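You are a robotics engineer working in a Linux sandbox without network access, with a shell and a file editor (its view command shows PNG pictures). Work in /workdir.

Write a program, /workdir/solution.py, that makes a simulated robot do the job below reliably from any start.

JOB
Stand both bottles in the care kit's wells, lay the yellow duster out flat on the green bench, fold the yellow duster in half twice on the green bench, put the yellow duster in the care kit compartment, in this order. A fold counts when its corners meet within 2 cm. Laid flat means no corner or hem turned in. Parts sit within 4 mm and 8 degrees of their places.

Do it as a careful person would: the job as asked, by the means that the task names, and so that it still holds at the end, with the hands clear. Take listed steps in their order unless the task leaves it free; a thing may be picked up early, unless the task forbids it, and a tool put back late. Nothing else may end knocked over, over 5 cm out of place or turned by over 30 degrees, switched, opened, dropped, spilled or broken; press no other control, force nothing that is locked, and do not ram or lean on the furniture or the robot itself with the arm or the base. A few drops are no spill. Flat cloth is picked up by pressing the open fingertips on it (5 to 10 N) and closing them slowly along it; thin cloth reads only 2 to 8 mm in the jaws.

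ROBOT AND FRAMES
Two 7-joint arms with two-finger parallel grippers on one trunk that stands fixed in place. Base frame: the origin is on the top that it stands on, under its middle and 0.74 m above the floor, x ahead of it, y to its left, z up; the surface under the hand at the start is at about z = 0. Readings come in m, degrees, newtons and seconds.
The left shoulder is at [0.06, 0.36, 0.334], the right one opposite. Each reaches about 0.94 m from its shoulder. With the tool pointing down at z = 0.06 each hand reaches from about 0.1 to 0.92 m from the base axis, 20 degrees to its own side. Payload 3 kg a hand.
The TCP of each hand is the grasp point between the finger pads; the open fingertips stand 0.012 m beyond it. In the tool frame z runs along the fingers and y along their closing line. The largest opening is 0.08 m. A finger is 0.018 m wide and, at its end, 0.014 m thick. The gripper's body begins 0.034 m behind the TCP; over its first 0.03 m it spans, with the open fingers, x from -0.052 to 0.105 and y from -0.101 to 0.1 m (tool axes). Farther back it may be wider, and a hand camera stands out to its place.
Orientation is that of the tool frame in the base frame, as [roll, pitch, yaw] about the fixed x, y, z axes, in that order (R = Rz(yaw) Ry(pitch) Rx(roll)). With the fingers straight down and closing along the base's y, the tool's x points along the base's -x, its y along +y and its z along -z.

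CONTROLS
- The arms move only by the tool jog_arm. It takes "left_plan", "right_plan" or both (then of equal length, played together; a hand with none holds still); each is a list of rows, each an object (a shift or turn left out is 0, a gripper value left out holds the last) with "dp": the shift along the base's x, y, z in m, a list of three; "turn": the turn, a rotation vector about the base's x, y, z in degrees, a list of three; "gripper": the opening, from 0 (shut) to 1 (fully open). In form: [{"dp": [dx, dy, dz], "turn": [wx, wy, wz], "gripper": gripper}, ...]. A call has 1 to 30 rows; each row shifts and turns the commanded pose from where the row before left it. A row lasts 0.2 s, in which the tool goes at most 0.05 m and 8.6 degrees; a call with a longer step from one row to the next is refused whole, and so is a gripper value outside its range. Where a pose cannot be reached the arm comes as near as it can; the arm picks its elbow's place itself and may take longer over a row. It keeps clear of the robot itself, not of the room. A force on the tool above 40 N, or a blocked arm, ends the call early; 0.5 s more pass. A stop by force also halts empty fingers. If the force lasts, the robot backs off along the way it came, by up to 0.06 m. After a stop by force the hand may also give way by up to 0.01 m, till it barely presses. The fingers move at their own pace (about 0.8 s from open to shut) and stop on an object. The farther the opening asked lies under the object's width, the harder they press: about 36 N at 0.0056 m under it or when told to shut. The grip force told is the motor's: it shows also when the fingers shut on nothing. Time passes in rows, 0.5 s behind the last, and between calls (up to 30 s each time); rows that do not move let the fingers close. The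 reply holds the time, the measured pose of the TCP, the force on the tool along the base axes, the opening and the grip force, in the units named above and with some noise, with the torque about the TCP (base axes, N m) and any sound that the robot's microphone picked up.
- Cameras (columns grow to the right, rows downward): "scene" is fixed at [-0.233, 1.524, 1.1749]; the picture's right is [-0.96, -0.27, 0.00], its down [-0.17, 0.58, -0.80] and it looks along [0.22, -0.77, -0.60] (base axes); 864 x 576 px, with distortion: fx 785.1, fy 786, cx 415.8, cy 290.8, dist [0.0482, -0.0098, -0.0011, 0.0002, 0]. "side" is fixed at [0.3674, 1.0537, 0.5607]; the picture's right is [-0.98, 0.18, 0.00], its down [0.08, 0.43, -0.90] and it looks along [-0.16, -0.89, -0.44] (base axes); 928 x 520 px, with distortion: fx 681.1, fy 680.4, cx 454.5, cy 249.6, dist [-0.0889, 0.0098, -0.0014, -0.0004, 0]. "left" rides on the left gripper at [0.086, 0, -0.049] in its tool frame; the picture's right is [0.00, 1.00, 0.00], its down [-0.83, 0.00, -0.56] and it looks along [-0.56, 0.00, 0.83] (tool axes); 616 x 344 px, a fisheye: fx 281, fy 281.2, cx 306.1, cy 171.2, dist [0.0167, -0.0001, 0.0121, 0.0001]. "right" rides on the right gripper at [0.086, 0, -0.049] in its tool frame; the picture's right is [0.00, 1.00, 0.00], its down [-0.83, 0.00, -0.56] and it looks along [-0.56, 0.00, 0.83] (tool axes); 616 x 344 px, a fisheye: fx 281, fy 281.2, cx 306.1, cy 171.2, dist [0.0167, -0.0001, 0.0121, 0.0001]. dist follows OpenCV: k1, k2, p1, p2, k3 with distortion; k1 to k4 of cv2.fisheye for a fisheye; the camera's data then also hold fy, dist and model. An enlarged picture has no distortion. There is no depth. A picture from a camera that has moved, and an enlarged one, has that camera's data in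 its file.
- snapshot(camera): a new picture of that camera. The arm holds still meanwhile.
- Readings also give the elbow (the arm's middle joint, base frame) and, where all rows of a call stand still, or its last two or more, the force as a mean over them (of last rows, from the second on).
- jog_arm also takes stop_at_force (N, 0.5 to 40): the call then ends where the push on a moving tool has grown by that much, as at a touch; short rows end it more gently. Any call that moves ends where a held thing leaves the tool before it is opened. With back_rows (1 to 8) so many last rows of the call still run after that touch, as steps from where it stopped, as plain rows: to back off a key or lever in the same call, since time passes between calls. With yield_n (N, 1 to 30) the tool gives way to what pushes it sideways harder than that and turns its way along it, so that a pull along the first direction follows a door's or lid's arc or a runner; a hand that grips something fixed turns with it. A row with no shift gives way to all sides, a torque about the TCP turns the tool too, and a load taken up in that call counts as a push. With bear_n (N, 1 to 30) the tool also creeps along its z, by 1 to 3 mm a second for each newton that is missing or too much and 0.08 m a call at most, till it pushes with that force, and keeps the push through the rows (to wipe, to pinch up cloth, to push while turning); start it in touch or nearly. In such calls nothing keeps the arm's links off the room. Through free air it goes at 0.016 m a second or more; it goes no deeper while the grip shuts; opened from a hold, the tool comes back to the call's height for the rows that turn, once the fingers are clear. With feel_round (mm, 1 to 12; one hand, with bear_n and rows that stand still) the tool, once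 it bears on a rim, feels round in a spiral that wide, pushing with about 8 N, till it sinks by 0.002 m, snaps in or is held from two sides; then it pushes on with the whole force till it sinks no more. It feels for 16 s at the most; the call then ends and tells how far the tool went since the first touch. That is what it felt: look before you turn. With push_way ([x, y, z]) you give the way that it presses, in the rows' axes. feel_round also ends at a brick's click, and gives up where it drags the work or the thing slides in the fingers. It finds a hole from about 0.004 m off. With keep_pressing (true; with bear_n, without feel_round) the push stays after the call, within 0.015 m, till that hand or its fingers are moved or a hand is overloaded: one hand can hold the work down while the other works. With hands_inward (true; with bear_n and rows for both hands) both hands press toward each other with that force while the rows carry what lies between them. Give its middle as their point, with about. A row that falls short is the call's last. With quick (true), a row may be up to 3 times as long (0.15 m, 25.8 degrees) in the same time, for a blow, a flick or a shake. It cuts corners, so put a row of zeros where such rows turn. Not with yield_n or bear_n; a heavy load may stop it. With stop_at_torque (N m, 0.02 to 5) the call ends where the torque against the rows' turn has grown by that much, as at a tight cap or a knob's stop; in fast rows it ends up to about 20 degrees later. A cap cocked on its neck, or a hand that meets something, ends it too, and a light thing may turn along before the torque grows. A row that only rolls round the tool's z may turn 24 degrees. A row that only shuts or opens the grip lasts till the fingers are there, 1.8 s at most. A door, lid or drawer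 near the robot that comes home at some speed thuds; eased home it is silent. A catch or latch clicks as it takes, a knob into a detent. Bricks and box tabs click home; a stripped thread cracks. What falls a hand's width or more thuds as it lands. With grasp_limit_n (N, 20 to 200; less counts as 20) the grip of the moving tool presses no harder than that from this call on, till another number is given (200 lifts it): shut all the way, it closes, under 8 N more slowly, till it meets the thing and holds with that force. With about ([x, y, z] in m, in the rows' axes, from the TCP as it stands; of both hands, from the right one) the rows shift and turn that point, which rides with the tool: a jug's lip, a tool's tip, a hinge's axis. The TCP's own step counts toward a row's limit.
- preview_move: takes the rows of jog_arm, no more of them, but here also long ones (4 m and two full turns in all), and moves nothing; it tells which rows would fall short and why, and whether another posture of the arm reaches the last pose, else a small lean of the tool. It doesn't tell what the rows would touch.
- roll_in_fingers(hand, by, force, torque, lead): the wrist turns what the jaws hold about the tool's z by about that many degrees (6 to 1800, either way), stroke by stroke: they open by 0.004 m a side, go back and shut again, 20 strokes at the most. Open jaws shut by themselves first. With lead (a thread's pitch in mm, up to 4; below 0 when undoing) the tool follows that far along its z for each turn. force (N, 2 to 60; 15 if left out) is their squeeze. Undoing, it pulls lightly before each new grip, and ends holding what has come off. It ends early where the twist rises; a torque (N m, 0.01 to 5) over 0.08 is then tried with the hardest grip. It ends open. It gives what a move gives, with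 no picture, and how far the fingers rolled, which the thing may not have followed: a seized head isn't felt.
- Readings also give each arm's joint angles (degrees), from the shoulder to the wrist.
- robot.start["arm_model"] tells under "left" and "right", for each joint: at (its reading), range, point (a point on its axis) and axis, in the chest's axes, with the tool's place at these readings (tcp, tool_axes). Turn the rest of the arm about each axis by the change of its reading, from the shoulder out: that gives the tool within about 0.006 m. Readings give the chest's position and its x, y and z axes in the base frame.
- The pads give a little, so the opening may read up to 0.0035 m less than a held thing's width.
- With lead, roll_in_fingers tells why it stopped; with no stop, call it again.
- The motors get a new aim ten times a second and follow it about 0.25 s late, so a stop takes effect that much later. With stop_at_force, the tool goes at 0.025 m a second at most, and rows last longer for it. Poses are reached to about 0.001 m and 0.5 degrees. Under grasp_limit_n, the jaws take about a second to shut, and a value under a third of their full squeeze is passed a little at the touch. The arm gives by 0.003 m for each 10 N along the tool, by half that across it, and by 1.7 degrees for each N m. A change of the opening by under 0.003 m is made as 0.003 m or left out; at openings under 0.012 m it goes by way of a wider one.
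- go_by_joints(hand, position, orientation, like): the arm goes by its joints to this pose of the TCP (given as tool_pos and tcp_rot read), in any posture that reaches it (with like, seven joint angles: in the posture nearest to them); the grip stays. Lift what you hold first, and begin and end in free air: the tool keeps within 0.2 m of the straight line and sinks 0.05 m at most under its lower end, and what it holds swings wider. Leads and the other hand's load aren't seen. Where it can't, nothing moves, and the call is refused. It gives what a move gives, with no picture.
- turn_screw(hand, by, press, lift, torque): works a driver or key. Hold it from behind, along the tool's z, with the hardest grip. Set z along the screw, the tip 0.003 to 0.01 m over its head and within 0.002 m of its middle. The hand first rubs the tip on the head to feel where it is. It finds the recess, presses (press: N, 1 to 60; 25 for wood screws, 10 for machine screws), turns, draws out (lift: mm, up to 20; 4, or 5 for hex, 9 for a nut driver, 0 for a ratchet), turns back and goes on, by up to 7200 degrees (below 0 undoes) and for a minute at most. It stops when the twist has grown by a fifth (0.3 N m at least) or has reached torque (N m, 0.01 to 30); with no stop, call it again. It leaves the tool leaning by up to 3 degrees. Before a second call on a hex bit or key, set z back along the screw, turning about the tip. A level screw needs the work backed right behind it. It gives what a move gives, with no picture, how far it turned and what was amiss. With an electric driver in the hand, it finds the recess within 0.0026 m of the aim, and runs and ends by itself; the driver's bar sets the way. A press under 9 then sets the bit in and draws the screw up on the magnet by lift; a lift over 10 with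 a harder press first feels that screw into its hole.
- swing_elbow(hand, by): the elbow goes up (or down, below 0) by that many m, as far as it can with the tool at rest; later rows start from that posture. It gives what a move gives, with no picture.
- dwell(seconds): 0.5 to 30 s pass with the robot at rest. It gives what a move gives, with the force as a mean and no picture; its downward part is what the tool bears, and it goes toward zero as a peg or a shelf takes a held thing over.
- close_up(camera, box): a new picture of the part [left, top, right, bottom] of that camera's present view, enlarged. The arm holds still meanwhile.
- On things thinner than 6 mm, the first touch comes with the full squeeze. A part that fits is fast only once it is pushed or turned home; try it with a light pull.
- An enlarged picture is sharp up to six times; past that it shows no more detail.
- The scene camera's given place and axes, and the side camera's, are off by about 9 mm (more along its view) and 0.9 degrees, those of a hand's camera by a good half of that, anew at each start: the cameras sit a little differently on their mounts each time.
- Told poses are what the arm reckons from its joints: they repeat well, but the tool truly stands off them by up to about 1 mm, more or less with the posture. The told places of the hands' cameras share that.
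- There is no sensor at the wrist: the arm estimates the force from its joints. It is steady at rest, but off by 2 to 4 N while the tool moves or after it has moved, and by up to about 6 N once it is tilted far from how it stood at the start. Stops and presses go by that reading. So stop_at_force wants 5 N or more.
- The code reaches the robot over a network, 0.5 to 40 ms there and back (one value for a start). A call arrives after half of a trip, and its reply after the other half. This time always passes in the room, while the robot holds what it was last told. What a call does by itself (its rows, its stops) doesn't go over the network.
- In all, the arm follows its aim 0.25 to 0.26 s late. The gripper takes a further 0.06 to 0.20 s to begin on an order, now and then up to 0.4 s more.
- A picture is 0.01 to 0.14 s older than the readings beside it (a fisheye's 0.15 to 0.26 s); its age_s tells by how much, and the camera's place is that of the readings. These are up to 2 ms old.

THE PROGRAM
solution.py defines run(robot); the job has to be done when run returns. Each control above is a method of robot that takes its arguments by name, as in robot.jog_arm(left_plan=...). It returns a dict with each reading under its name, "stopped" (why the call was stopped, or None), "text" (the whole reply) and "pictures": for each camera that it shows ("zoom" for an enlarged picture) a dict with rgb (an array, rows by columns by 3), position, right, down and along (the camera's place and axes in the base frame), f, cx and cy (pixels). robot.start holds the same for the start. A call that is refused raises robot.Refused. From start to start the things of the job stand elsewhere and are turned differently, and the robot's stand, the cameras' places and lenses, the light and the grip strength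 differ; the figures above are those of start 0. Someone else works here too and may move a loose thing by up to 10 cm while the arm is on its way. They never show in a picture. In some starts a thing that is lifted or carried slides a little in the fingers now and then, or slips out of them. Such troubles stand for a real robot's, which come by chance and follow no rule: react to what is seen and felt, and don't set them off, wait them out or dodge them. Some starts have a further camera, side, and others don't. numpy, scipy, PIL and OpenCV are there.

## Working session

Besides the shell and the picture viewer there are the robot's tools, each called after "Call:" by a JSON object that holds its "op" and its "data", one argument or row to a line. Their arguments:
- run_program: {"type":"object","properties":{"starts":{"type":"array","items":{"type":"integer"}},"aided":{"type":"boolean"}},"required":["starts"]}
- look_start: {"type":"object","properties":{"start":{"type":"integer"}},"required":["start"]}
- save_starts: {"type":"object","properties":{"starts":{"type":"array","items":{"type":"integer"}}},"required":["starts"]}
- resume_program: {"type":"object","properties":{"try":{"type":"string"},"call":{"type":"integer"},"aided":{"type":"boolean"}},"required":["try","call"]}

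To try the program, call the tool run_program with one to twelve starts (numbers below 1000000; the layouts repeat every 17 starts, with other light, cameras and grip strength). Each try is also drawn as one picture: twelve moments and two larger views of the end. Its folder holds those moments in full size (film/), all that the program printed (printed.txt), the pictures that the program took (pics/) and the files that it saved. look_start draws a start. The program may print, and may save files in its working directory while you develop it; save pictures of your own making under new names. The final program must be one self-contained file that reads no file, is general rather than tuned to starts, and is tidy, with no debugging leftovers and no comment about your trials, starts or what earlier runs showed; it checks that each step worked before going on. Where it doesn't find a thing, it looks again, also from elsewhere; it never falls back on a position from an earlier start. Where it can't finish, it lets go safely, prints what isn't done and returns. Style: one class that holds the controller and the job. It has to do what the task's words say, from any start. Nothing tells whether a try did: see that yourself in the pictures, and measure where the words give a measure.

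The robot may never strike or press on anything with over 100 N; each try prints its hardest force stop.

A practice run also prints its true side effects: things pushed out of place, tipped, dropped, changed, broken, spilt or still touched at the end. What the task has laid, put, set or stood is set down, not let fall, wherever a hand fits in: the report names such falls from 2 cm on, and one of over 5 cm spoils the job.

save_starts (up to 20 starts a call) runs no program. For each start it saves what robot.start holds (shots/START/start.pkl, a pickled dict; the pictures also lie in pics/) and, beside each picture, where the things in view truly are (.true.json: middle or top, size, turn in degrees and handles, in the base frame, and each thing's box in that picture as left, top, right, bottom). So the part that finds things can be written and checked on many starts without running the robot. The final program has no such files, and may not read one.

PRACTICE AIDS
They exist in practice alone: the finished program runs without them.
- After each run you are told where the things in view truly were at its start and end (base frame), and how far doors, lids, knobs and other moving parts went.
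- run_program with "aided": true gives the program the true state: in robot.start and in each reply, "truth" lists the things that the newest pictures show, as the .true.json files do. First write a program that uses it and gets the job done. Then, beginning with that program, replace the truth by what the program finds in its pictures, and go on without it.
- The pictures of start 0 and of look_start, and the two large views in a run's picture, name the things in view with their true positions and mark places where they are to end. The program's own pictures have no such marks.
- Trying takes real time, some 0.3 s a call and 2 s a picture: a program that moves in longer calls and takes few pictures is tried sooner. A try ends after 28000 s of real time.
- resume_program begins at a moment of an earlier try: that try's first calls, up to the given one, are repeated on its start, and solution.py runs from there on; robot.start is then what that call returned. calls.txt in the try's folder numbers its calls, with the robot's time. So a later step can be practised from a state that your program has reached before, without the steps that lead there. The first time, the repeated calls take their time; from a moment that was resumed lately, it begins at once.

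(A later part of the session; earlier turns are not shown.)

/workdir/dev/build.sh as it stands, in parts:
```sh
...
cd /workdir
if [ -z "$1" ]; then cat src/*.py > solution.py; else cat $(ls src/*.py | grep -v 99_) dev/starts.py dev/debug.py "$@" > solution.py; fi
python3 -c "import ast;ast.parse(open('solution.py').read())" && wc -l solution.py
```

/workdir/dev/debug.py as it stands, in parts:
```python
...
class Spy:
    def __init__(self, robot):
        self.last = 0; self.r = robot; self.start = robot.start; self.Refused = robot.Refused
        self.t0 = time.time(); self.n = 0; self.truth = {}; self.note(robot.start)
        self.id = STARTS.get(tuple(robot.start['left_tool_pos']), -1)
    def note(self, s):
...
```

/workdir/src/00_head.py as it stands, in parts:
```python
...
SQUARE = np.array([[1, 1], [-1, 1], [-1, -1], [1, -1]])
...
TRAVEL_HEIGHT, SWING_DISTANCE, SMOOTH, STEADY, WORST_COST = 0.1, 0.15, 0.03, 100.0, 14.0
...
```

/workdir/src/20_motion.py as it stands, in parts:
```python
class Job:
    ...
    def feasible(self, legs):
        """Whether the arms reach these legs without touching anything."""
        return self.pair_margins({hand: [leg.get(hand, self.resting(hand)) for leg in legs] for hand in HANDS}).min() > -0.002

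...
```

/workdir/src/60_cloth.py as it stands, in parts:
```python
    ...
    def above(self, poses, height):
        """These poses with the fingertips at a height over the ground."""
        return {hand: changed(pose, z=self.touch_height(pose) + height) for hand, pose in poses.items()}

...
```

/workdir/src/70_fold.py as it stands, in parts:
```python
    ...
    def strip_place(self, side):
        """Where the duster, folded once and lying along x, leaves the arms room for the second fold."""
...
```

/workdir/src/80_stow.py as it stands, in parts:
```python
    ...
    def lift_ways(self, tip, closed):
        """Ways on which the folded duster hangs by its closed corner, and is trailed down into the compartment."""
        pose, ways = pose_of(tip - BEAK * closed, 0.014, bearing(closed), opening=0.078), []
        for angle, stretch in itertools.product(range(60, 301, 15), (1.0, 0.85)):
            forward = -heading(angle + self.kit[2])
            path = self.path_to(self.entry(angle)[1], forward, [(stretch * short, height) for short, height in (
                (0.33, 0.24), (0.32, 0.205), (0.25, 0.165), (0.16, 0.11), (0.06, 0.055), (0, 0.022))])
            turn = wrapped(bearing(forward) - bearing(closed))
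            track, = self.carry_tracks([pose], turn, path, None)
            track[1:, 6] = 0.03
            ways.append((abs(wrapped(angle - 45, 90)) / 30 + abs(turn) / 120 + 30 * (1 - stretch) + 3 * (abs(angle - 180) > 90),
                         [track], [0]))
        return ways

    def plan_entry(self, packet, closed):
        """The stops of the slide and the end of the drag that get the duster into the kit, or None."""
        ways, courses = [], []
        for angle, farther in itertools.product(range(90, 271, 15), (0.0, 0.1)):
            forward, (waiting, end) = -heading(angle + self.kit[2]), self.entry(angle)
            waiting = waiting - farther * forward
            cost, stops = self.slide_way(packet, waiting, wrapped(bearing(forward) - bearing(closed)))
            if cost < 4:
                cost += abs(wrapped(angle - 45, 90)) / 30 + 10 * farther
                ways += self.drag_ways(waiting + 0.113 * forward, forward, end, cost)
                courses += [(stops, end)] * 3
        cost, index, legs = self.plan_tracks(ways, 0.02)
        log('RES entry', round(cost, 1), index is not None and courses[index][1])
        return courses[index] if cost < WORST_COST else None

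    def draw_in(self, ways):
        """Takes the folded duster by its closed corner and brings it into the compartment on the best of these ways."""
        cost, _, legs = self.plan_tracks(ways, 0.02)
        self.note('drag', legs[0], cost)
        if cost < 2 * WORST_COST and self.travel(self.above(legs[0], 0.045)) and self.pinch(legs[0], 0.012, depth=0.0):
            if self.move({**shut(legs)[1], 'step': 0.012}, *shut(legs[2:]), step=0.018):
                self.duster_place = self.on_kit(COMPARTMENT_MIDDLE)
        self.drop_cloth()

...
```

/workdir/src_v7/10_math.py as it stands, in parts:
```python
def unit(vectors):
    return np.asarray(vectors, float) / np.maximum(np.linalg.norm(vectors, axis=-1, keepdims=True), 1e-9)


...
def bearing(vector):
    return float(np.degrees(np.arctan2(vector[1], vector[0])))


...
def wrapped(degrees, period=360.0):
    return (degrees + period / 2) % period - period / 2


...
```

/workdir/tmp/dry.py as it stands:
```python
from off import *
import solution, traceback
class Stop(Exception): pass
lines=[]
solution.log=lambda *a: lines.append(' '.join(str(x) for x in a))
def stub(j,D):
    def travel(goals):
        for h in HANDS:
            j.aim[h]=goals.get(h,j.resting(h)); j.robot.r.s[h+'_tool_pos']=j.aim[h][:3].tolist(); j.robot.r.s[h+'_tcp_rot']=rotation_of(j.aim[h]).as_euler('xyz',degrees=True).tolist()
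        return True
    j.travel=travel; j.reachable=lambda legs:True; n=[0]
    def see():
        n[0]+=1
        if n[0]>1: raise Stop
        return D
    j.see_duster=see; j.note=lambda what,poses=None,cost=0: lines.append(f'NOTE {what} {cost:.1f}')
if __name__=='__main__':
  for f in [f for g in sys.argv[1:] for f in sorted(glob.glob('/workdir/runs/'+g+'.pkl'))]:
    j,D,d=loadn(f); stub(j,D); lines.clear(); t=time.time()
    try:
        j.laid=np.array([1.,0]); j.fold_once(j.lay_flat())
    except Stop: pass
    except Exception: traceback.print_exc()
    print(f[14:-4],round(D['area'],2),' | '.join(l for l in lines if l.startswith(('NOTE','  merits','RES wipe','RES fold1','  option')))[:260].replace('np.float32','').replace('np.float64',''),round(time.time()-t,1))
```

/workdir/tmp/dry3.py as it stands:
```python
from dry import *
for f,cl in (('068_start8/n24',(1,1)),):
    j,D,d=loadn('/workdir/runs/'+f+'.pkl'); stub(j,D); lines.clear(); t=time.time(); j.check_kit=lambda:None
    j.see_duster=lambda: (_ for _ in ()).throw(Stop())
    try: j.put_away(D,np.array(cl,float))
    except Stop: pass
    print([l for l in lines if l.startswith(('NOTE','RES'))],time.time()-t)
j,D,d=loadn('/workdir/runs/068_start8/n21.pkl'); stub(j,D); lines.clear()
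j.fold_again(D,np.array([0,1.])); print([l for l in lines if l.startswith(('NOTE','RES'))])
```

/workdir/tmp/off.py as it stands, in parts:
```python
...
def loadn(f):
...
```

```bash
cd /workdir; python3 - <<'E'
def sub(path, old, new):
    s=open(path).read(); assert s.count(old)==1,(path,old,s.count(old)); open(path,'w').write(s.replace(old,new))
sub('src/80_stow.py',"for angle, stretch in itertools.product(range(60, 301, 15), (1.0, 0.85)):","for angle, stretch, way in itertools.product(range(60, 301, 15), (1.0, 0.85), (-90, 90)):")
sub('src/80_stow.py',"turn = wrapped(bearing(forward) - bearing(closed))\n            track,","turn = way + wrapped(bearing(forward) - bearing(closed) - way)\n            track,")
sub('src/80_stow.py',"return courses[index] if cost < WORST_COST else None","return courses[index] if ways and self.feasible(legs) else None")
sub('src/80_stow.py',"if cost < 2 * WORST_COST and self.travel(self.above(legs[0], 0.045)) and self.pinch","if self.feasible(legs) and self.travel(self.above(legs[0], 0.045)) and self.pinch")
sub('dev/debug.py',"STARTS.get(tuple(robot.start['left_tool_pos']), -1)","STARTS.get(tuple(robot.start['left_tool_pos']), int(robot.start['left_tool_pos'][0] * 1e4) % 100 + 100)")
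E
dev/build.sh dev/e_all.py; cd tmp; python3 dry3.py; python3 - <<'E'
from dry import *
f=sorted(glob.glob('/workdir/runs/065_start3/n*.pkl'))[-1]
j,d,D=loadn(f); m=j.strip_place(0.31)-[0.08,0]; d=dict(middle=m,frame=m+SQUARE*0.082)
for c in ([1,1.],[1,-1.]): print(j.plan_entry(d,unit(c)), lines[-1])
E
cat ../dev/e_all.py | head -30
```

```text
1919 solution.py
['RES overhang 0.271 0.379', 'RES entry 83.7 [ 0.303 -0.505]', 'NOTE drag 38.9'] 1.9229247570037842
['NOTE fold2 2.0', "RES pinch 0 {'left': (0.002, 0.0, array([  0.537,   0.083, -89.169, -17.995,   0.06 ])), 'right': (0.002, 0.0, array([  0.539,  -0.033,  90.208, -17.995,   0.06 ]))}"]
(array([[   0.32 ,    0.03 ,    0.   ],
       [   0.311,    0.008,    0.   ],
       [   0.302,   -0.013,    0.   ],
       [   0.293,   -0.035,    0.   ],
       [   0.284,   -0.057,  -47.179],
       [   0.275,   -0.078,  -94.357],
       [   0.266,   -0.1  , -141.536]]), array([ 0.229, -0.418])) RES entry 23.5 [ 0.229 -0.418]
(array([[  0.32 ,   0.03 ,   0.   ],
       [  0.311,   0.008,   0.   ],
       [  0.302,  -0.013,   0.   ],
       [  0.293,  -0.035,   0.   ],
       [  0.284,  -0.057, -17.179],
       [  0.275,  -0.078, -34.357],
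       [  0.266,  -0.1  , -51.536]]), array([ 0.229, -0.418])) RES entry 23.5 [ 0.229 -0.418]
LIMIT = 2300
def closeup(j, tag, point, yaw=None, distance=0.2):
    hand = LEFT if point[1] > 0 else RIGHT
    v = j.look_at(hand, raised(point, 0.005), distance, yaw, 200)
    keep = {k: v[k] for k in v if k not in ('red', 'blue', 'light', 'bench', 'yellow', 'smooth', 'shading')}
    pickle.dump(dict(view=keep, truth=j.robot.truth['yellow duster'], point=point), open(f'c{j.count:02d}_{tag}.pkl', 'wb'))

def is_folded(j, d, layers):
    C = report(j, f'F{layers}')[:, :2]
    D = np.sort(np.linalg.norm(C[:, None] - C, axis=2), axis=1)
    if layers == 1: return 0.11 < d['size'][0] < 0.2 and d['size'][1] > 0.25 and D[:, 1].max() < 0.035
    return d['size'][1] < 0.2 and d['size'][0] > 0.135 and D.max() < 0.021
Job.is_folded = is_folded

def run(robot):
    j = Job(Spy(robot))
    j.chance = np.random.default_rng(j.robot.id + 5)
    j.survey()
    for name in BOTTLES:
        try: j.stow_bottle(name)
        except Trouble as t: log('RES trouble', t)
    try:
        j.stow_duster()
        j.note('DONE')
    except TimeUp:
        pass
    j.travel({})
```

```bash
cd /workdir; python3 - <<'E'
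def sub(path, old, new):
    s=open(path).read(); assert s.count(old)==1,(path,old,s.count(old)); open(path,'w').write(s.replace(old,new))
sub('src/80_stow.py',"for angle, stretch, way in itertools.product(range(60, 301, 15), (1.0, 0.85), (-90, 90)):","for angle, stretch, over in itertools.product(range(60, 301, 15), (1.0, 0.85), (0, 180)):")
sub('src/80_stow.py',"turn = way + wrapped(bearing(forward) - bearing(closed) - way)","turn = wrapped(bearing(forward) - bearing(closed) + over)")
sub('src/80_stow.py',"""            ways.append((abs(wrapped(angle - 45, 90)) / 30 + abs(turn) / 120 + 30 * (1 - stretch) + 3 * (abs(angle - 180) > 90),
                         [track], [0]))
""","""            cost = abs(wrapped(angle - 45, 90)) / 30 + (abs(turn) + 3 * over) / 120 + 30 * (1 - stretch)
            ways.append((cost + 3 * (abs(angle - 180) > 90), [track], [0]))
""")
E
dev/build.sh dev/e_all.py; cd tmp; python3 dry3.py
```

```text
1919 solution.py
['RES overhang 0.271 0.379', 'RES entry 83.7 [ 0.303 -0.505]', 'NOTE drag 18.3', "RES pinch 0 {'right': (0.002, 0.0, array([ 0.348,  0.05 , 40.967, 10.   ,  0.078]))}"] 1.8367507457733154
['NOTE fold2 2.0', "RES pinch 0 {'left': (0.002, 0.0, array([  0.537,   0.083, -89.169, -17.995,   0.06 ])), 'right': (0.002, 0.0, array([  0.539,  -0.033,  90.208, -17.995,   0.06 ]))}"]
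```

Call:
{"op": "run_program", "data": {
  "starts": [100,101,102,103,104,105,106,107,108,109,110,111],
  "aided": true
}}

```text
start 100: the program ran to its end; ended at 873 s after 454 calls; force stops 1, the hardest at 40 N; side effects: none; picture: runs/073_start100/film.png
truly, at the start (base frame, m): wooden care kit middle [0.435, -0.181, 0.015], turned -95.0 degrees; white polish bottle middle [0.501, -0.388, 0.057], turned -178.0 degrees; yellow oil bottle middle [0.265, -0.373, 0.049], turned -103.0 degrees; yellow duster middle [0.431, 0.346, 0.022], its own corners [[0.403, 0.313, 0.001], [0.473, 0.253, 0.001], [0.405, 0.3, 0.001], [0.42, 0.479, 0.001]], 19% lying open; green bench top [0.337, 0.01, 0.0], turned 90.0 degrees; care kit compartment top [0.437, -0.149, 0.005], turned -95.0 degrees; hand brush middle [0.67, -0.01, 0.039], turned -86.0 degrees; small enamel tin middle [0.675, 0.4, 0.036], turned -120.0 degrees; wood stain tin middle [0.66, 0.51, 0.059], turned -80.0 degrees
truly, at the end (base frame, m): wooden care kit middle [0.435, -0.181, 0.015], turned -95.0 degrees; white polish bottle middle [0.476, -0.284, 0.062], turned -178.0 degrees; yellow oil bottle middle [0.38, -0.276, 0.054], turned -104.0 degrees; yellow duster middle [0.373, 0.122, 0.01], its own corners [[0.312, 0.268, 0.001], [0.382, 0.065, 0.019], [0.404, 0.051, 0.03], [0.382, 0.246, 0.003]], 28% lying open; green bench top [0.337, 0.01, 0.0], turned 90.0 degrees; care kit compartment top [0.438, -0.149, 0.005], turned -95.0 degrees; small enamel tin middle [0.675, 0.4, 0.036], turned -120.0 degrees; wood stain tin middle [0.66, 0.51, 0.059], turned -80.0 degrees; hand brush middle [0.67, -0.01, 0.039], turned -86.0 degrees

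start 101: the program ran to its end; ended at 847 s after 433 calls; force stops 0; side effects: none; picture: runs/073_start101/film.png
truly, at the start (base frame, m): wooden care kit middle [0.282, -0.379, 0.015], turned 58.0 degrees; white polish bottle middle [0.628, -0.385, 0.057], turned -96.0 degrees; yellow oil bottle middle [0.525, -0.326, 0.049], turned -88.0 degrees; yellow duster middle [0.341, 0.317, 0.021], its own corners [[0.307, 0.291, 0.002], [0.353, 0.254, 0.001], [0.306, 0.282, 0.001], [0.326, 0.421, 0.001]], 16% lying open; green bench top [0.338, 0.01, 0.0], turned 90.0 degrees; care kit compartment top [0.265, -0.406, 0.005], turned 58.0 degrees; small enamel tin middle [0.675, 0.4, 0.036], turned -120.0 degrees; wood stain tin middle [0.66, 0.51, 0.059], turned -80.0 degrees; hand brush middle [0.67, -0.01, 0.039], turned -86.0 degrees
truly, at the end (base frame, m): wooden care kit middle [0.282, -0.381, 0.015], turned 58.0 degrees; white polish bottle middle [0.293, -0.272, 0.062], turned -115.0 degrees; yellow oil bottle middle [0.376, -0.322, 0.054], turned -89.0 degrees; yellow duster middle [0.37, -0.012, 0.018], its own corners [[0.303, 0.03, 0.008], [0.32, -0.006, 0.001], [0.371, 0.073, 0.001], [0.343, 0.067, 0.001]], 16% lying open; green bench top [0.338, 0.01, 0.0], turned 90.0 degrees; care kit compartment top [0.265, -0.408, 0.005], turned 58.0 degrees; small enamel tin middle [0.675, 0.4, 0.036], turned -120.0 degrees; wood stain tin middle [0.66, 0.51, 0.059], turned -80.0 degrees; hand brush middle [0.67, -0.01, 0.039], turned -86.0 degrees

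start 102: the program ran to its end; ended at 846 s after 412 calls; force stops 1, the hardest at 40 N; side effects: none; picture: runs/073_start102/film.png
truly, at the start (base frame, m): wooden care kit middle [0.361, -0.444, 0.015], turned 8.0 degrees; white polish bottle middle [0.601, -0.467, 0.057], turned -153.0 degrees; yellow oil bottle middle [0.651, -0.308, 0.049], turned -116.0 degrees; yellow duster middle [0.328, 0.271, 0.024], its own corners [[0.287, 0.256, 0.001], [0.364, 0.195, 0.001], [0.307, 0.247, 0.004], [0.271, 0.355, 0.001]], 15% lying open; green bench top [0.338, -0.09, 0.0], turned 90.0 degrees; care kit compartment top [0.33, -0.448, 0.005], turned 8.0 degrees; hand brush middle [0.67, -0.11, 0.039], turned -86.0 degrees; small enamel tin middle [0.675, 0.3, 0.036], turned -120.0 degrees
truly, at the end (base frame, m): wooden care kit middle [0.36, -0.444, 0.015], turned 8.0 degrees; white polish bottle middle [0.451, -0.383, 0.062], turned -153.0 degrees; yellow oil bottle middle [0.464, -0.479, 0.054], turned -116.0 degrees; yellow duster middle [0.441, 0.029, 0.002], its own corners [[0.506, -0.192, 0.005], [0.313, 0.026, 0.001], [0.486, 0.247, 0.005], [0.289, 0.029, 0.001]], 52% lying open; green bench top [0.338, -0.09, 0.0], turned 90.0 degrees; care kit compartment top [0.328, -0.448, 0.005], turned 8.0 degrees; wood stain tin middle [0.66, 0.41, 0.059], turned -80.0 degrees; small enamel tin middle [0.675, 0.3, 0.036], turned -120.0 degrees; hand brush middle [0.67, -0.11, 0.039], turned -86.0 degrees

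start 103: the program ran to its end; ended at 863 s after 462 calls; force stops 5, the hardest at 40 N; side effects: none; picture: runs/073_start103/film.png
truly, at the start (base frame, m): wooden care kit middle [0.456, -0.476, 0.015], turned 3.0 degrees; white polish bottle middle [0.46, -0.298, 0.057], turned -137.0 degrees; yellow oil bottle middle [0.542, -0.187, 0.049], turned -143.0 degrees; yellow duster middle [0.311, 0.356, 0.019], its own corners [[0.286, 0.375, 0.001], [0.286, 0.273, 0.001], [0.266, 0.365, 0.001], [0.304, 0.461, 0.001]], 18% lying open; green bench top [0.288, -0.04, 0.0], turned 90.0 degrees; care kit compartment top [0.424, -0.477, 0.005], turned 3.0 degrees; hand brush middle [0.62, -0.06, 0.039], turned -86.0 degrees; small enamel tin middle [0.625, 0.35, 0.036], turned -120.0 degrees; wood stain tin middle [0.61, 0.46, 0.059], turned -80.0 degrees
truly, at the end (base frame, m): wooden care kit middle [0.456, -0.476, 0.015], turned 3.0 degrees; white polish bottle middle [0.553, -0.424, 0.062], turned -138.0 degrees; yellow oil bottle middle [0.558, -0.52, 0.054], turned -143.0 degrees; yellow duster middle [0.352, 0.015, 0.001], its own corners [[0.197, 0.175, 0.002], [0.513, 0.163, 0.007], [0.512, -0.136, 0.001], [0.197, -0.14, 0.004]], 95% lying open; green bench top [0.288, -0.04, 0.0], turned 90.0 degrees; care kit compartment top [0.424, -0.477, 0.005], turned 3.0 degrees; wood stain tin middle [0.61, 0.46, 0.059], turned -80.0 degrees; small enamel tin middle [0.625, 0.35, 0.036], turned -120.0 degrees; hand brush middle [0.62, -0.06, 0.039], turned -86.0 degrees

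start 104: the program crashed; ended at 690 s after 372 calls; force stops 2, the hardest at 40 N; side effects: none; picture: runs/073_start104/film.png
truly, at the start (base frame, m): wooden care kit middle [0.326, -0.388, 0.015], turned 113.0 degrees; white polish bottle middle [0.528, -0.301, 0.057], turned -106.0 degrees; yellow oil bottle middle [0.499, -0.165, 0.049], turned -116.0 degrees; yellow duster middle [0.368, 0.409, 0.023], its own corners [[0.315, 0.41, 0.003], [0.338, 0.305, 0.001], [0.35, 0.443, 0.028], [0.392, 0.513, 0.02]], 18% lying open; green bench top [0.337, 0.01, 0.0], turned 90.0 degrees; care kit compartment top [0.338, -0.418, 0.005], turned 113.0 degrees; small enamel tin middle [0.675, 0.4, 0.036], turned -120.0 degrees; hand brush middle [0.67, -0.01, 0.039], turned -86.0 degrees; wood stain tin middle [0.66, 0.51, 0.059], turned -80.0 degrees
truly, at the end (base frame, m): wooden care kit middle [0.268, 0.353, 0.015], turned 119.0 degrees; white polish bottle middle [0.176, 0.416, 0.062], turned -93.0 degrees; yellow oil bottle middle [0.261, 0.463, 0.054], turned -118.0 degrees; yellow duster middle [0.315, 0.355, 0.013], its own corners [[0.407, 0.305, 0.039], [0.408, 0.303, 0.023], [0.4, 0.319, 0.006], [0.396, 0.317, 0.007]], 25% lying open; green bench top [0.337, 0.01, 0.0], turned 90.0 degrees; care kit compartment top [0.283, 0.325, 0.005], turned 119.0 degrees; small enamel tin middle [0.675, 0.4, 0.036], turned -120.0 degrees; wood stain tin middle [0.66, 0.51, 0.059], turned -80.0 degrees
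beginning anew: the duster is not to be seen
beginning anew: the care kit is not to be seen
beginning anew: the care kit is not to be seen
beginning anew: the care kit is not to be seen
beginning anew: the care kit is not to be seen
beginning anew: the care kit is not to be seen
beginning anew: the care kit is not to be seen
beginning anew: the care kit is not to be seen
beginning anew: the care kit is not to be seen
Traceback (most recent call last):
  File "solution.py", line 1915, in run
    j.stow_duster()
    ~~~~~~~~~~~~~^^
  File "solution.py", line 1788, in stow_duster
    raise Trouble('the duster is not folded and put away')
<run_path>.Trouble: the duster is not folded and put away

start 105: the program ran to its end; ended at 792 s after 424 calls; force stops 1, the hardest at 40 N; side effects: none; picture: runs/073_start105/film.png
truly, at the start (base frame, m): wooden care kit middle [0.281, -0.355, 0.015], turned -6.0 degrees; white polish bottle middle [0.605, -0.42, 0.057], turned -164.0 degrees; yellow oil bottle middle [0.355, -0.187, 0.049], turned -78.0 degrees; yellow duster middle [0.335, 0.238, 0.024], its own corners [[0.282, 0.247, 0.001], [0.31, 0.166, 0.001], [0.289, 0.232, 0.035], [0.322, 0.34, 0.001]], 16% lying open; green bench top [0.338, -0.09, 0.0], turned 90.0 degrees; care kit compartment top [0.249, -0.351, 0.005], turned -6.0 degrees; hand brush middle [0.67, -0.11, 0.039], turned -86.0 degrees; small enamel tin middle [0.675, 0.3, 0.036], turned -120.0 degrees; wood stain tin middle [0.66, 0.41, 0.059], turned -80.0 degrees
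truly, at the end (base frame, m): wooden care kit middle [0.281, -0.354, 0.015], turned -6.0 degrees; white polish bottle middle [0.386, -0.318, 0.062], turned 176.0 degrees; yellow oil bottle middle [0.374, -0.413, 0.054], turned -77.0 degrees; yellow duster middle [0.426, 0.098, 0.009], its own corners [[0.403, -0.106, 0.012], [0.363, 0.129, 0.022], [0.428, 0.298, 0.001], [0.47, 0.121, 0.001]], 32% lying open; green bench top [0.338, -0.09, 0.0], turned 90.0 degrees; care kit compartment top [0.249, -0.351, 0.005], turned -6.0 degrees; wood stain tin middle [0.66, 0.41, 0.059], turned -80.0 degrees; small enamel tin middle [0.675, 0.3, 0.036], turned -120.0 degrees; hand brush middle [0.67, -0.11, 0.039], turned -86.0 degrees

start 106: the program ran to its end; ended at 952 s after 493 calls; force stops 0; side effects: none; picture: runs/073_start106/film.png
truly, at the start (base frame, m): wooden care kit middle [0.275, -0.436, 0.015], turned 83.0 degrees; white polish bottle middle [0.466, -0.336, 0.057], turned 36.0 degrees; yellow oil bottle middle [0.59, -0.296, 0.049], turned 164.0 degrees; yellow duster middle [0.403, 0.187, 0.025], its own corners [[0.355, 0.204, 0.003], [0.372, 0.127, 0.001], [0.359, 0.203, 0.041], [0.405, 0.287, 0.004]], 17% lying open; green bench top [0.338, -0.09, 0.0], turned 90.0 degrees; care kit compartment top [0.272, -0.468, 0.005], turned 83.0 degrees; hand brush middle [0.67, -0.11, 0.039], turned -86.0 degrees; small enamel tin middle [0.675, 0.3, 0.036], turned -120.0 degrees
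truly, at the end (base frame, m): wooden care kit middle [0.275, -0.436, 0.015], turned 83.0 degrees; white polish bottle middle [0.24, -0.33, 0.062], turned 45.0 degrees; yellow oil bottle middle [0.335, -0.342, 0.054], turned -166.0 degrees; yellow duster middle [0.262, -0.457, 0.013], its own corners [[0.366, -0.412, 0.006], [0.358, -0.408, 0.008], [0.358, -0.416, 0.011], [0.342, -0.407, 0.011]], 23% lying open; green bench top [0.338, -0.09, 0.0], turned 90.0 degrees; care kit compartment top [0.272, -0.468, 0.005], turned 83.0 degrees; wood stain tin middle [0.66, 0.41, 0.059], turned -80.0 degrees; small enamel tin middle [0.675, 0.3, 0.036], turned -120.0 degrees; hand brush middle [0.67, -0.11, 0.039], turned -86.0 degrees

start 107: the program ran to its end; ended at 760 s after 392 calls; force stops 0; side effects: none; picture: runs/073_start107/film.png
truly, at the start (base frame, m): wooden care kit middle [0.27, -0.375, 0.015], turned -98.0 degrees; white polish bottle middle [0.496, -0.243, 0.057], turned -149.0 degrees; yellow oil bottle middle [0.595, -0.47, 0.049], turned 140.0 degrees; yellow duster middle [0.327, 0.195, 0.022], its own corners [[0.286, 0.183, 0.001], [0.349, 0.121, 0.001], [0.288, 0.165, 0.001], [0.268, 0.29, 0.007]], 15% lying open; green bench top [0.338, -0.09, 0.0], turned 90.0 degrees; care kit compartment top [0.274, -0.344, 0.005], turned -98.0 degrees; hand brush middle [0.67, -0.11, 0.039], turned -86.0 degrees; small enamel tin middle [0.675, 0.3, 0.036], turned -120.0 degrees
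truly, at the end (base frame, m): wooden care kit middle [0.269, -0.375, 0.015], turned -98.0 degrees; white polish bottle middle [0.302, -0.482, 0.062], turned -149.0 degrees; yellow oil bottle middle [0.207, -0.467, 0.054], turned 60.0 degrees; yellow duster middle [0.41, 0.039, 0.009], its own corners [[0.428, -0.068, 0.021], [0.382, 0.045, 0.005], [0.389, 0.182, 0.039], [0.449, 0.108, 0.002]], 33% lying open; green bench top [0.338, -0.09, 0.0], turned 90.0 degrees; care kit compartment top [0.274, -0.344, 0.005], turned -98.0 degrees; wood stain tin middle [0.66, 0.41, 0.059], turned -80.0 degrees; small enamel tin middle [0.675, 0.3, 0.036], turned -120.0 degrees; hand brush middle [0.67, -0.11, 0.039], turned -86.0 degrees

start 108: the program ran to its end; ended at 818 s after 411 calls; force stops 3, the hardest at 40 N; side effects: none; picture: runs/073_start108/film.png
truly, at the start (base frame, m): wooden care kit middle [0.294, -0.37, 0.015], turned 178.0 degrees; white polish bottle middle [0.477, -0.383, 0.057], turned -143.0 degrees; yellow oil bottle middle [0.582, -0.387, 0.049], turned -68.0 degrees; yellow duster middle [0.418, 0.183, 0.023], its own corners [[0.384, 0.175, 0.001], [0.431, 0.101, 0.001], [0.401, 0.158, 0.001], [0.364, 0.277, 0.001]], 17% lying open; green bench top [0.337, -0.09, 0.0], turned 90.0 degrees; care kit compartment top [0.325, -0.371, 0.005], turned 178.0 degrees; hand brush middle [0.67, -0.11, 0.039], turned -86.0 degrees; small enamel tin middle [0.675, 0.3, 0.036], turned -120.0 degrees; wood stain tin middle [0.66, 0.41, 0.059], turned -80.0 degrees
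truly, at the end (base frame, m): wooden care kit middle [0.293, -0.369, 0.015], turned 178.0 degrees; white polish bottle middle [0.192, -0.413, 0.062], turned 171.0 degrees; yellow oil bottle middle [0.194, -0.317, 0.054], turned -98.0 degrees; yellow duster middle [0.398, -0.029, 0.01], its own corners [[0.377, 0.142, 0.001], [0.43, -0.043, 0.001], [0.393, -0.111, 0.02], [0.319, 0.038, 0.001]], 27% lying open; green bench top [0.337, -0.09, 0.0], turned 90.0 degrees; care kit compartment top [0.325, -0.371, 0.005], turned 178.0 degrees; wood stain tin middle [0.66, 0.41, 0.059], turned -80.0 degrees; small enamel tin middle [0.675, 0.3, 0.036], turned -120.0 degrees; hand brush middle [0.67, -0.11, 0.039], turned -86.0 degrees

start 109: the program ran to its end; ended at 971 s after 481 calls; force stops 4, the hardest at 40 N; side effects: none; picture: runs/073_start109/film.png
truly, at the start (base frame, m): wooden care kit middle [0.307, -0.325, 0.015], turned -65.0 degrees; white polish bottle middle [0.577, -0.214, 0.057], turned -163.0 degrees; yellow oil bottle middle [0.573, -0.353, 0.049], turned 171.0 degrees; yellow duster middle [0.334, 0.277, 0.019], its own corners [[0.307, 0.281, 0.001], [0.352, 0.203, 0.001], [0.302, 0.258, 0.003], [0.289, 0.374, 0.008]], 16% lying open; green bench top [0.338, 0.01, 0.0], turned 90.0 degrees; care kit compartment top [0.294, -0.296, 0.005], turned -65.0 degrees; hand brush middle [0.67, -0.01, 0.039], turned -86.0 degrees; small enamel tin middle [0.675, 0.4, 0.036], turned -120.0 degrees; wood stain tin middle [0.66, 0.51, 0.059], turned -80.0 degrees
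truly, at the end (base frame, m): wooden care kit middle [0.307, -0.326, 0.015], turned -66.0 degrees; white polish bottle middle [0.391, -0.397, 0.062], turned -163.0 degrees; yellow oil bottle middle [0.305, -0.437, 0.054], turned -149.0 degrees; yellow duster middle [0.29, -0.304, 0.009], its own corners [[0.355, -0.201, 0.007], [0.327, -0.216, 0.007], [0.323, -0.216, 0.006], [0.347, -0.208, 0.016]], 28% lying open; green bench top [0.338, 0.01, 0.0], turned 90.0 degrees; care kit compartment top [0.294, -0.297, 0.005], turned -66.0 degrees; small enamel tin middle [0.675, 0.4, 0.036], turned -120.0 degrees; wood stain tin middle [0.66, 0.51, 0.059], turned -80.0 degrees; hand brush middle [0.67, -0.01, 0.039], turned -86.0 degrees

start 110: the program ran to its end; ended at 999 s after 505 calls; force stops 1, the hardest at 40 N; side effects: none; picture: runs/073_start110/film.png
truly, at the start (base frame, m): wooden care kit middle [0.303, -0.425, 0.015], turned 30.0 degrees; white polish bottle middle [0.646, -0.447, 0.057], turned -132.0 degrees; yellow oil bottle middle [0.576, -0.248, 0.049], turned 68.0 degrees; yellow duster middle [0.407, 0.247, 0.021], its own corners [[0.348, 0.268, 0.004], [0.374, 0.178, 0.001], [0.377, 0.252, 0.054], [0.409, 0.375, 0.013]], 18% lying open; green bench top [0.338, -0.09, 0.0], turned 90.0 degrees; care kit compartment top [0.275, -0.441, 0.005], turned 30.0 degrees; hand brush middle [0.67, -0.11, 0.039], turned -86.0 degrees; small enamel tin middle [0.675, 0.3, 0.036], turned -120.0 degrees; wood stain tin middle [0.66, 0.41, 0.059], turned -80.0 degrees
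truly, at the end (base frame, m): wooden care kit middle [0.305, -0.426, 0.015], turned 29.0 degrees; white polish bottle middle [0.368, -0.334, 0.062], turned 28.0 degrees; yellow oil bottle middle [0.415, -0.419, 0.054], turned 63.0 degrees; yellow duster middle [0.078, -0.037, 0.006], its own corners [[0.012, -0.135, 0.001], [0.005, -0.111, 0.002], [0.079, -0.106, 0.007], [0.077, -0.115, 0.008]], 26% lying open; green bench top [0.338, -0.09, 0.0], turned 90.0 degrees; care kit compartment top [0.277, -0.441, 0.005], turned 29.0 degrees; wood stain tin middle [0.66, 0.41, 0.059], turned -80.0 degrees; small enamel tin middle [0.675, 0.3, 0.036], turned -120.0 degrees; hand brush middle [0.67, -0.11, 0.039], turned -86.0 degrees

start 111: the program ran to its end; ended at 799 s after 365 calls; force stops 1, the hardest at 40 N; side effects: none; picture: runs/073_start111/film.png
truly, at the start (base frame, m): wooden care kit middle [0.295, -0.389, 0.015], turned -106.0 degrees; white polish bottle middle [0.41, -0.125, 0.057], turned 71.0 degrees; yellow oil bottle middle [0.55, -0.256, 0.049], turned 116.0 degrees; yellow duster middle [0.292, 0.353, 0.021], its own corners [[0.256, 0.333, 0.001], [0.293, 0.251, 0.001], [0.253, 0.311, 0.001], [0.323, 0.462, 0.001]], 18% lying open; green bench top [0.337, 0.01, 0.0], turned 90.0 degrees; care kit compartment top [0.304, -0.359, 0.005], turned -106.0 degrees; hand brush middle [0.67, -0.01, 0.039], turned -86.0 degrees; small enamel tin middle [0.675, 0.4, 0.036], turned -120.0 degrees; wood stain tin middle [0.66, 0.51, 0.059], turned -80.0 degrees
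truly, at the end (base frame, m): wooden care kit middle [0.295, -0.392, 0.015], turned -106.0 degrees; white polish bottle middle [0.312, -0.503, 0.062], turned 85.0 degrees; yellow oil bottle middle [0.22, -0.474, 0.054], turned 65.0 degrees; yellow duster middle [0.381, 0.051, 0.003], its own corners [[0.501, -0.124, 0.001], [0.225, -0.067, 0.001], [0.274, 0.228, 0.001], [0.528, 0.169, 0.001]], 87% lying open; green bench top [0.337, 0.01, 0.0], turned 90.0 degrees; care kit compartment top [0.304, -0.362, 0.005], turned -106.0 degrees; small enamel tin middle [0.675, 0.4, 0.036], turned -120.0 degrees; wood stain tin middle [0.66, 0.51, 0.059], turned -80.0 degrees; hand brush middle [0.67, -0.01, 0.039], turned -86.0 degrees
```

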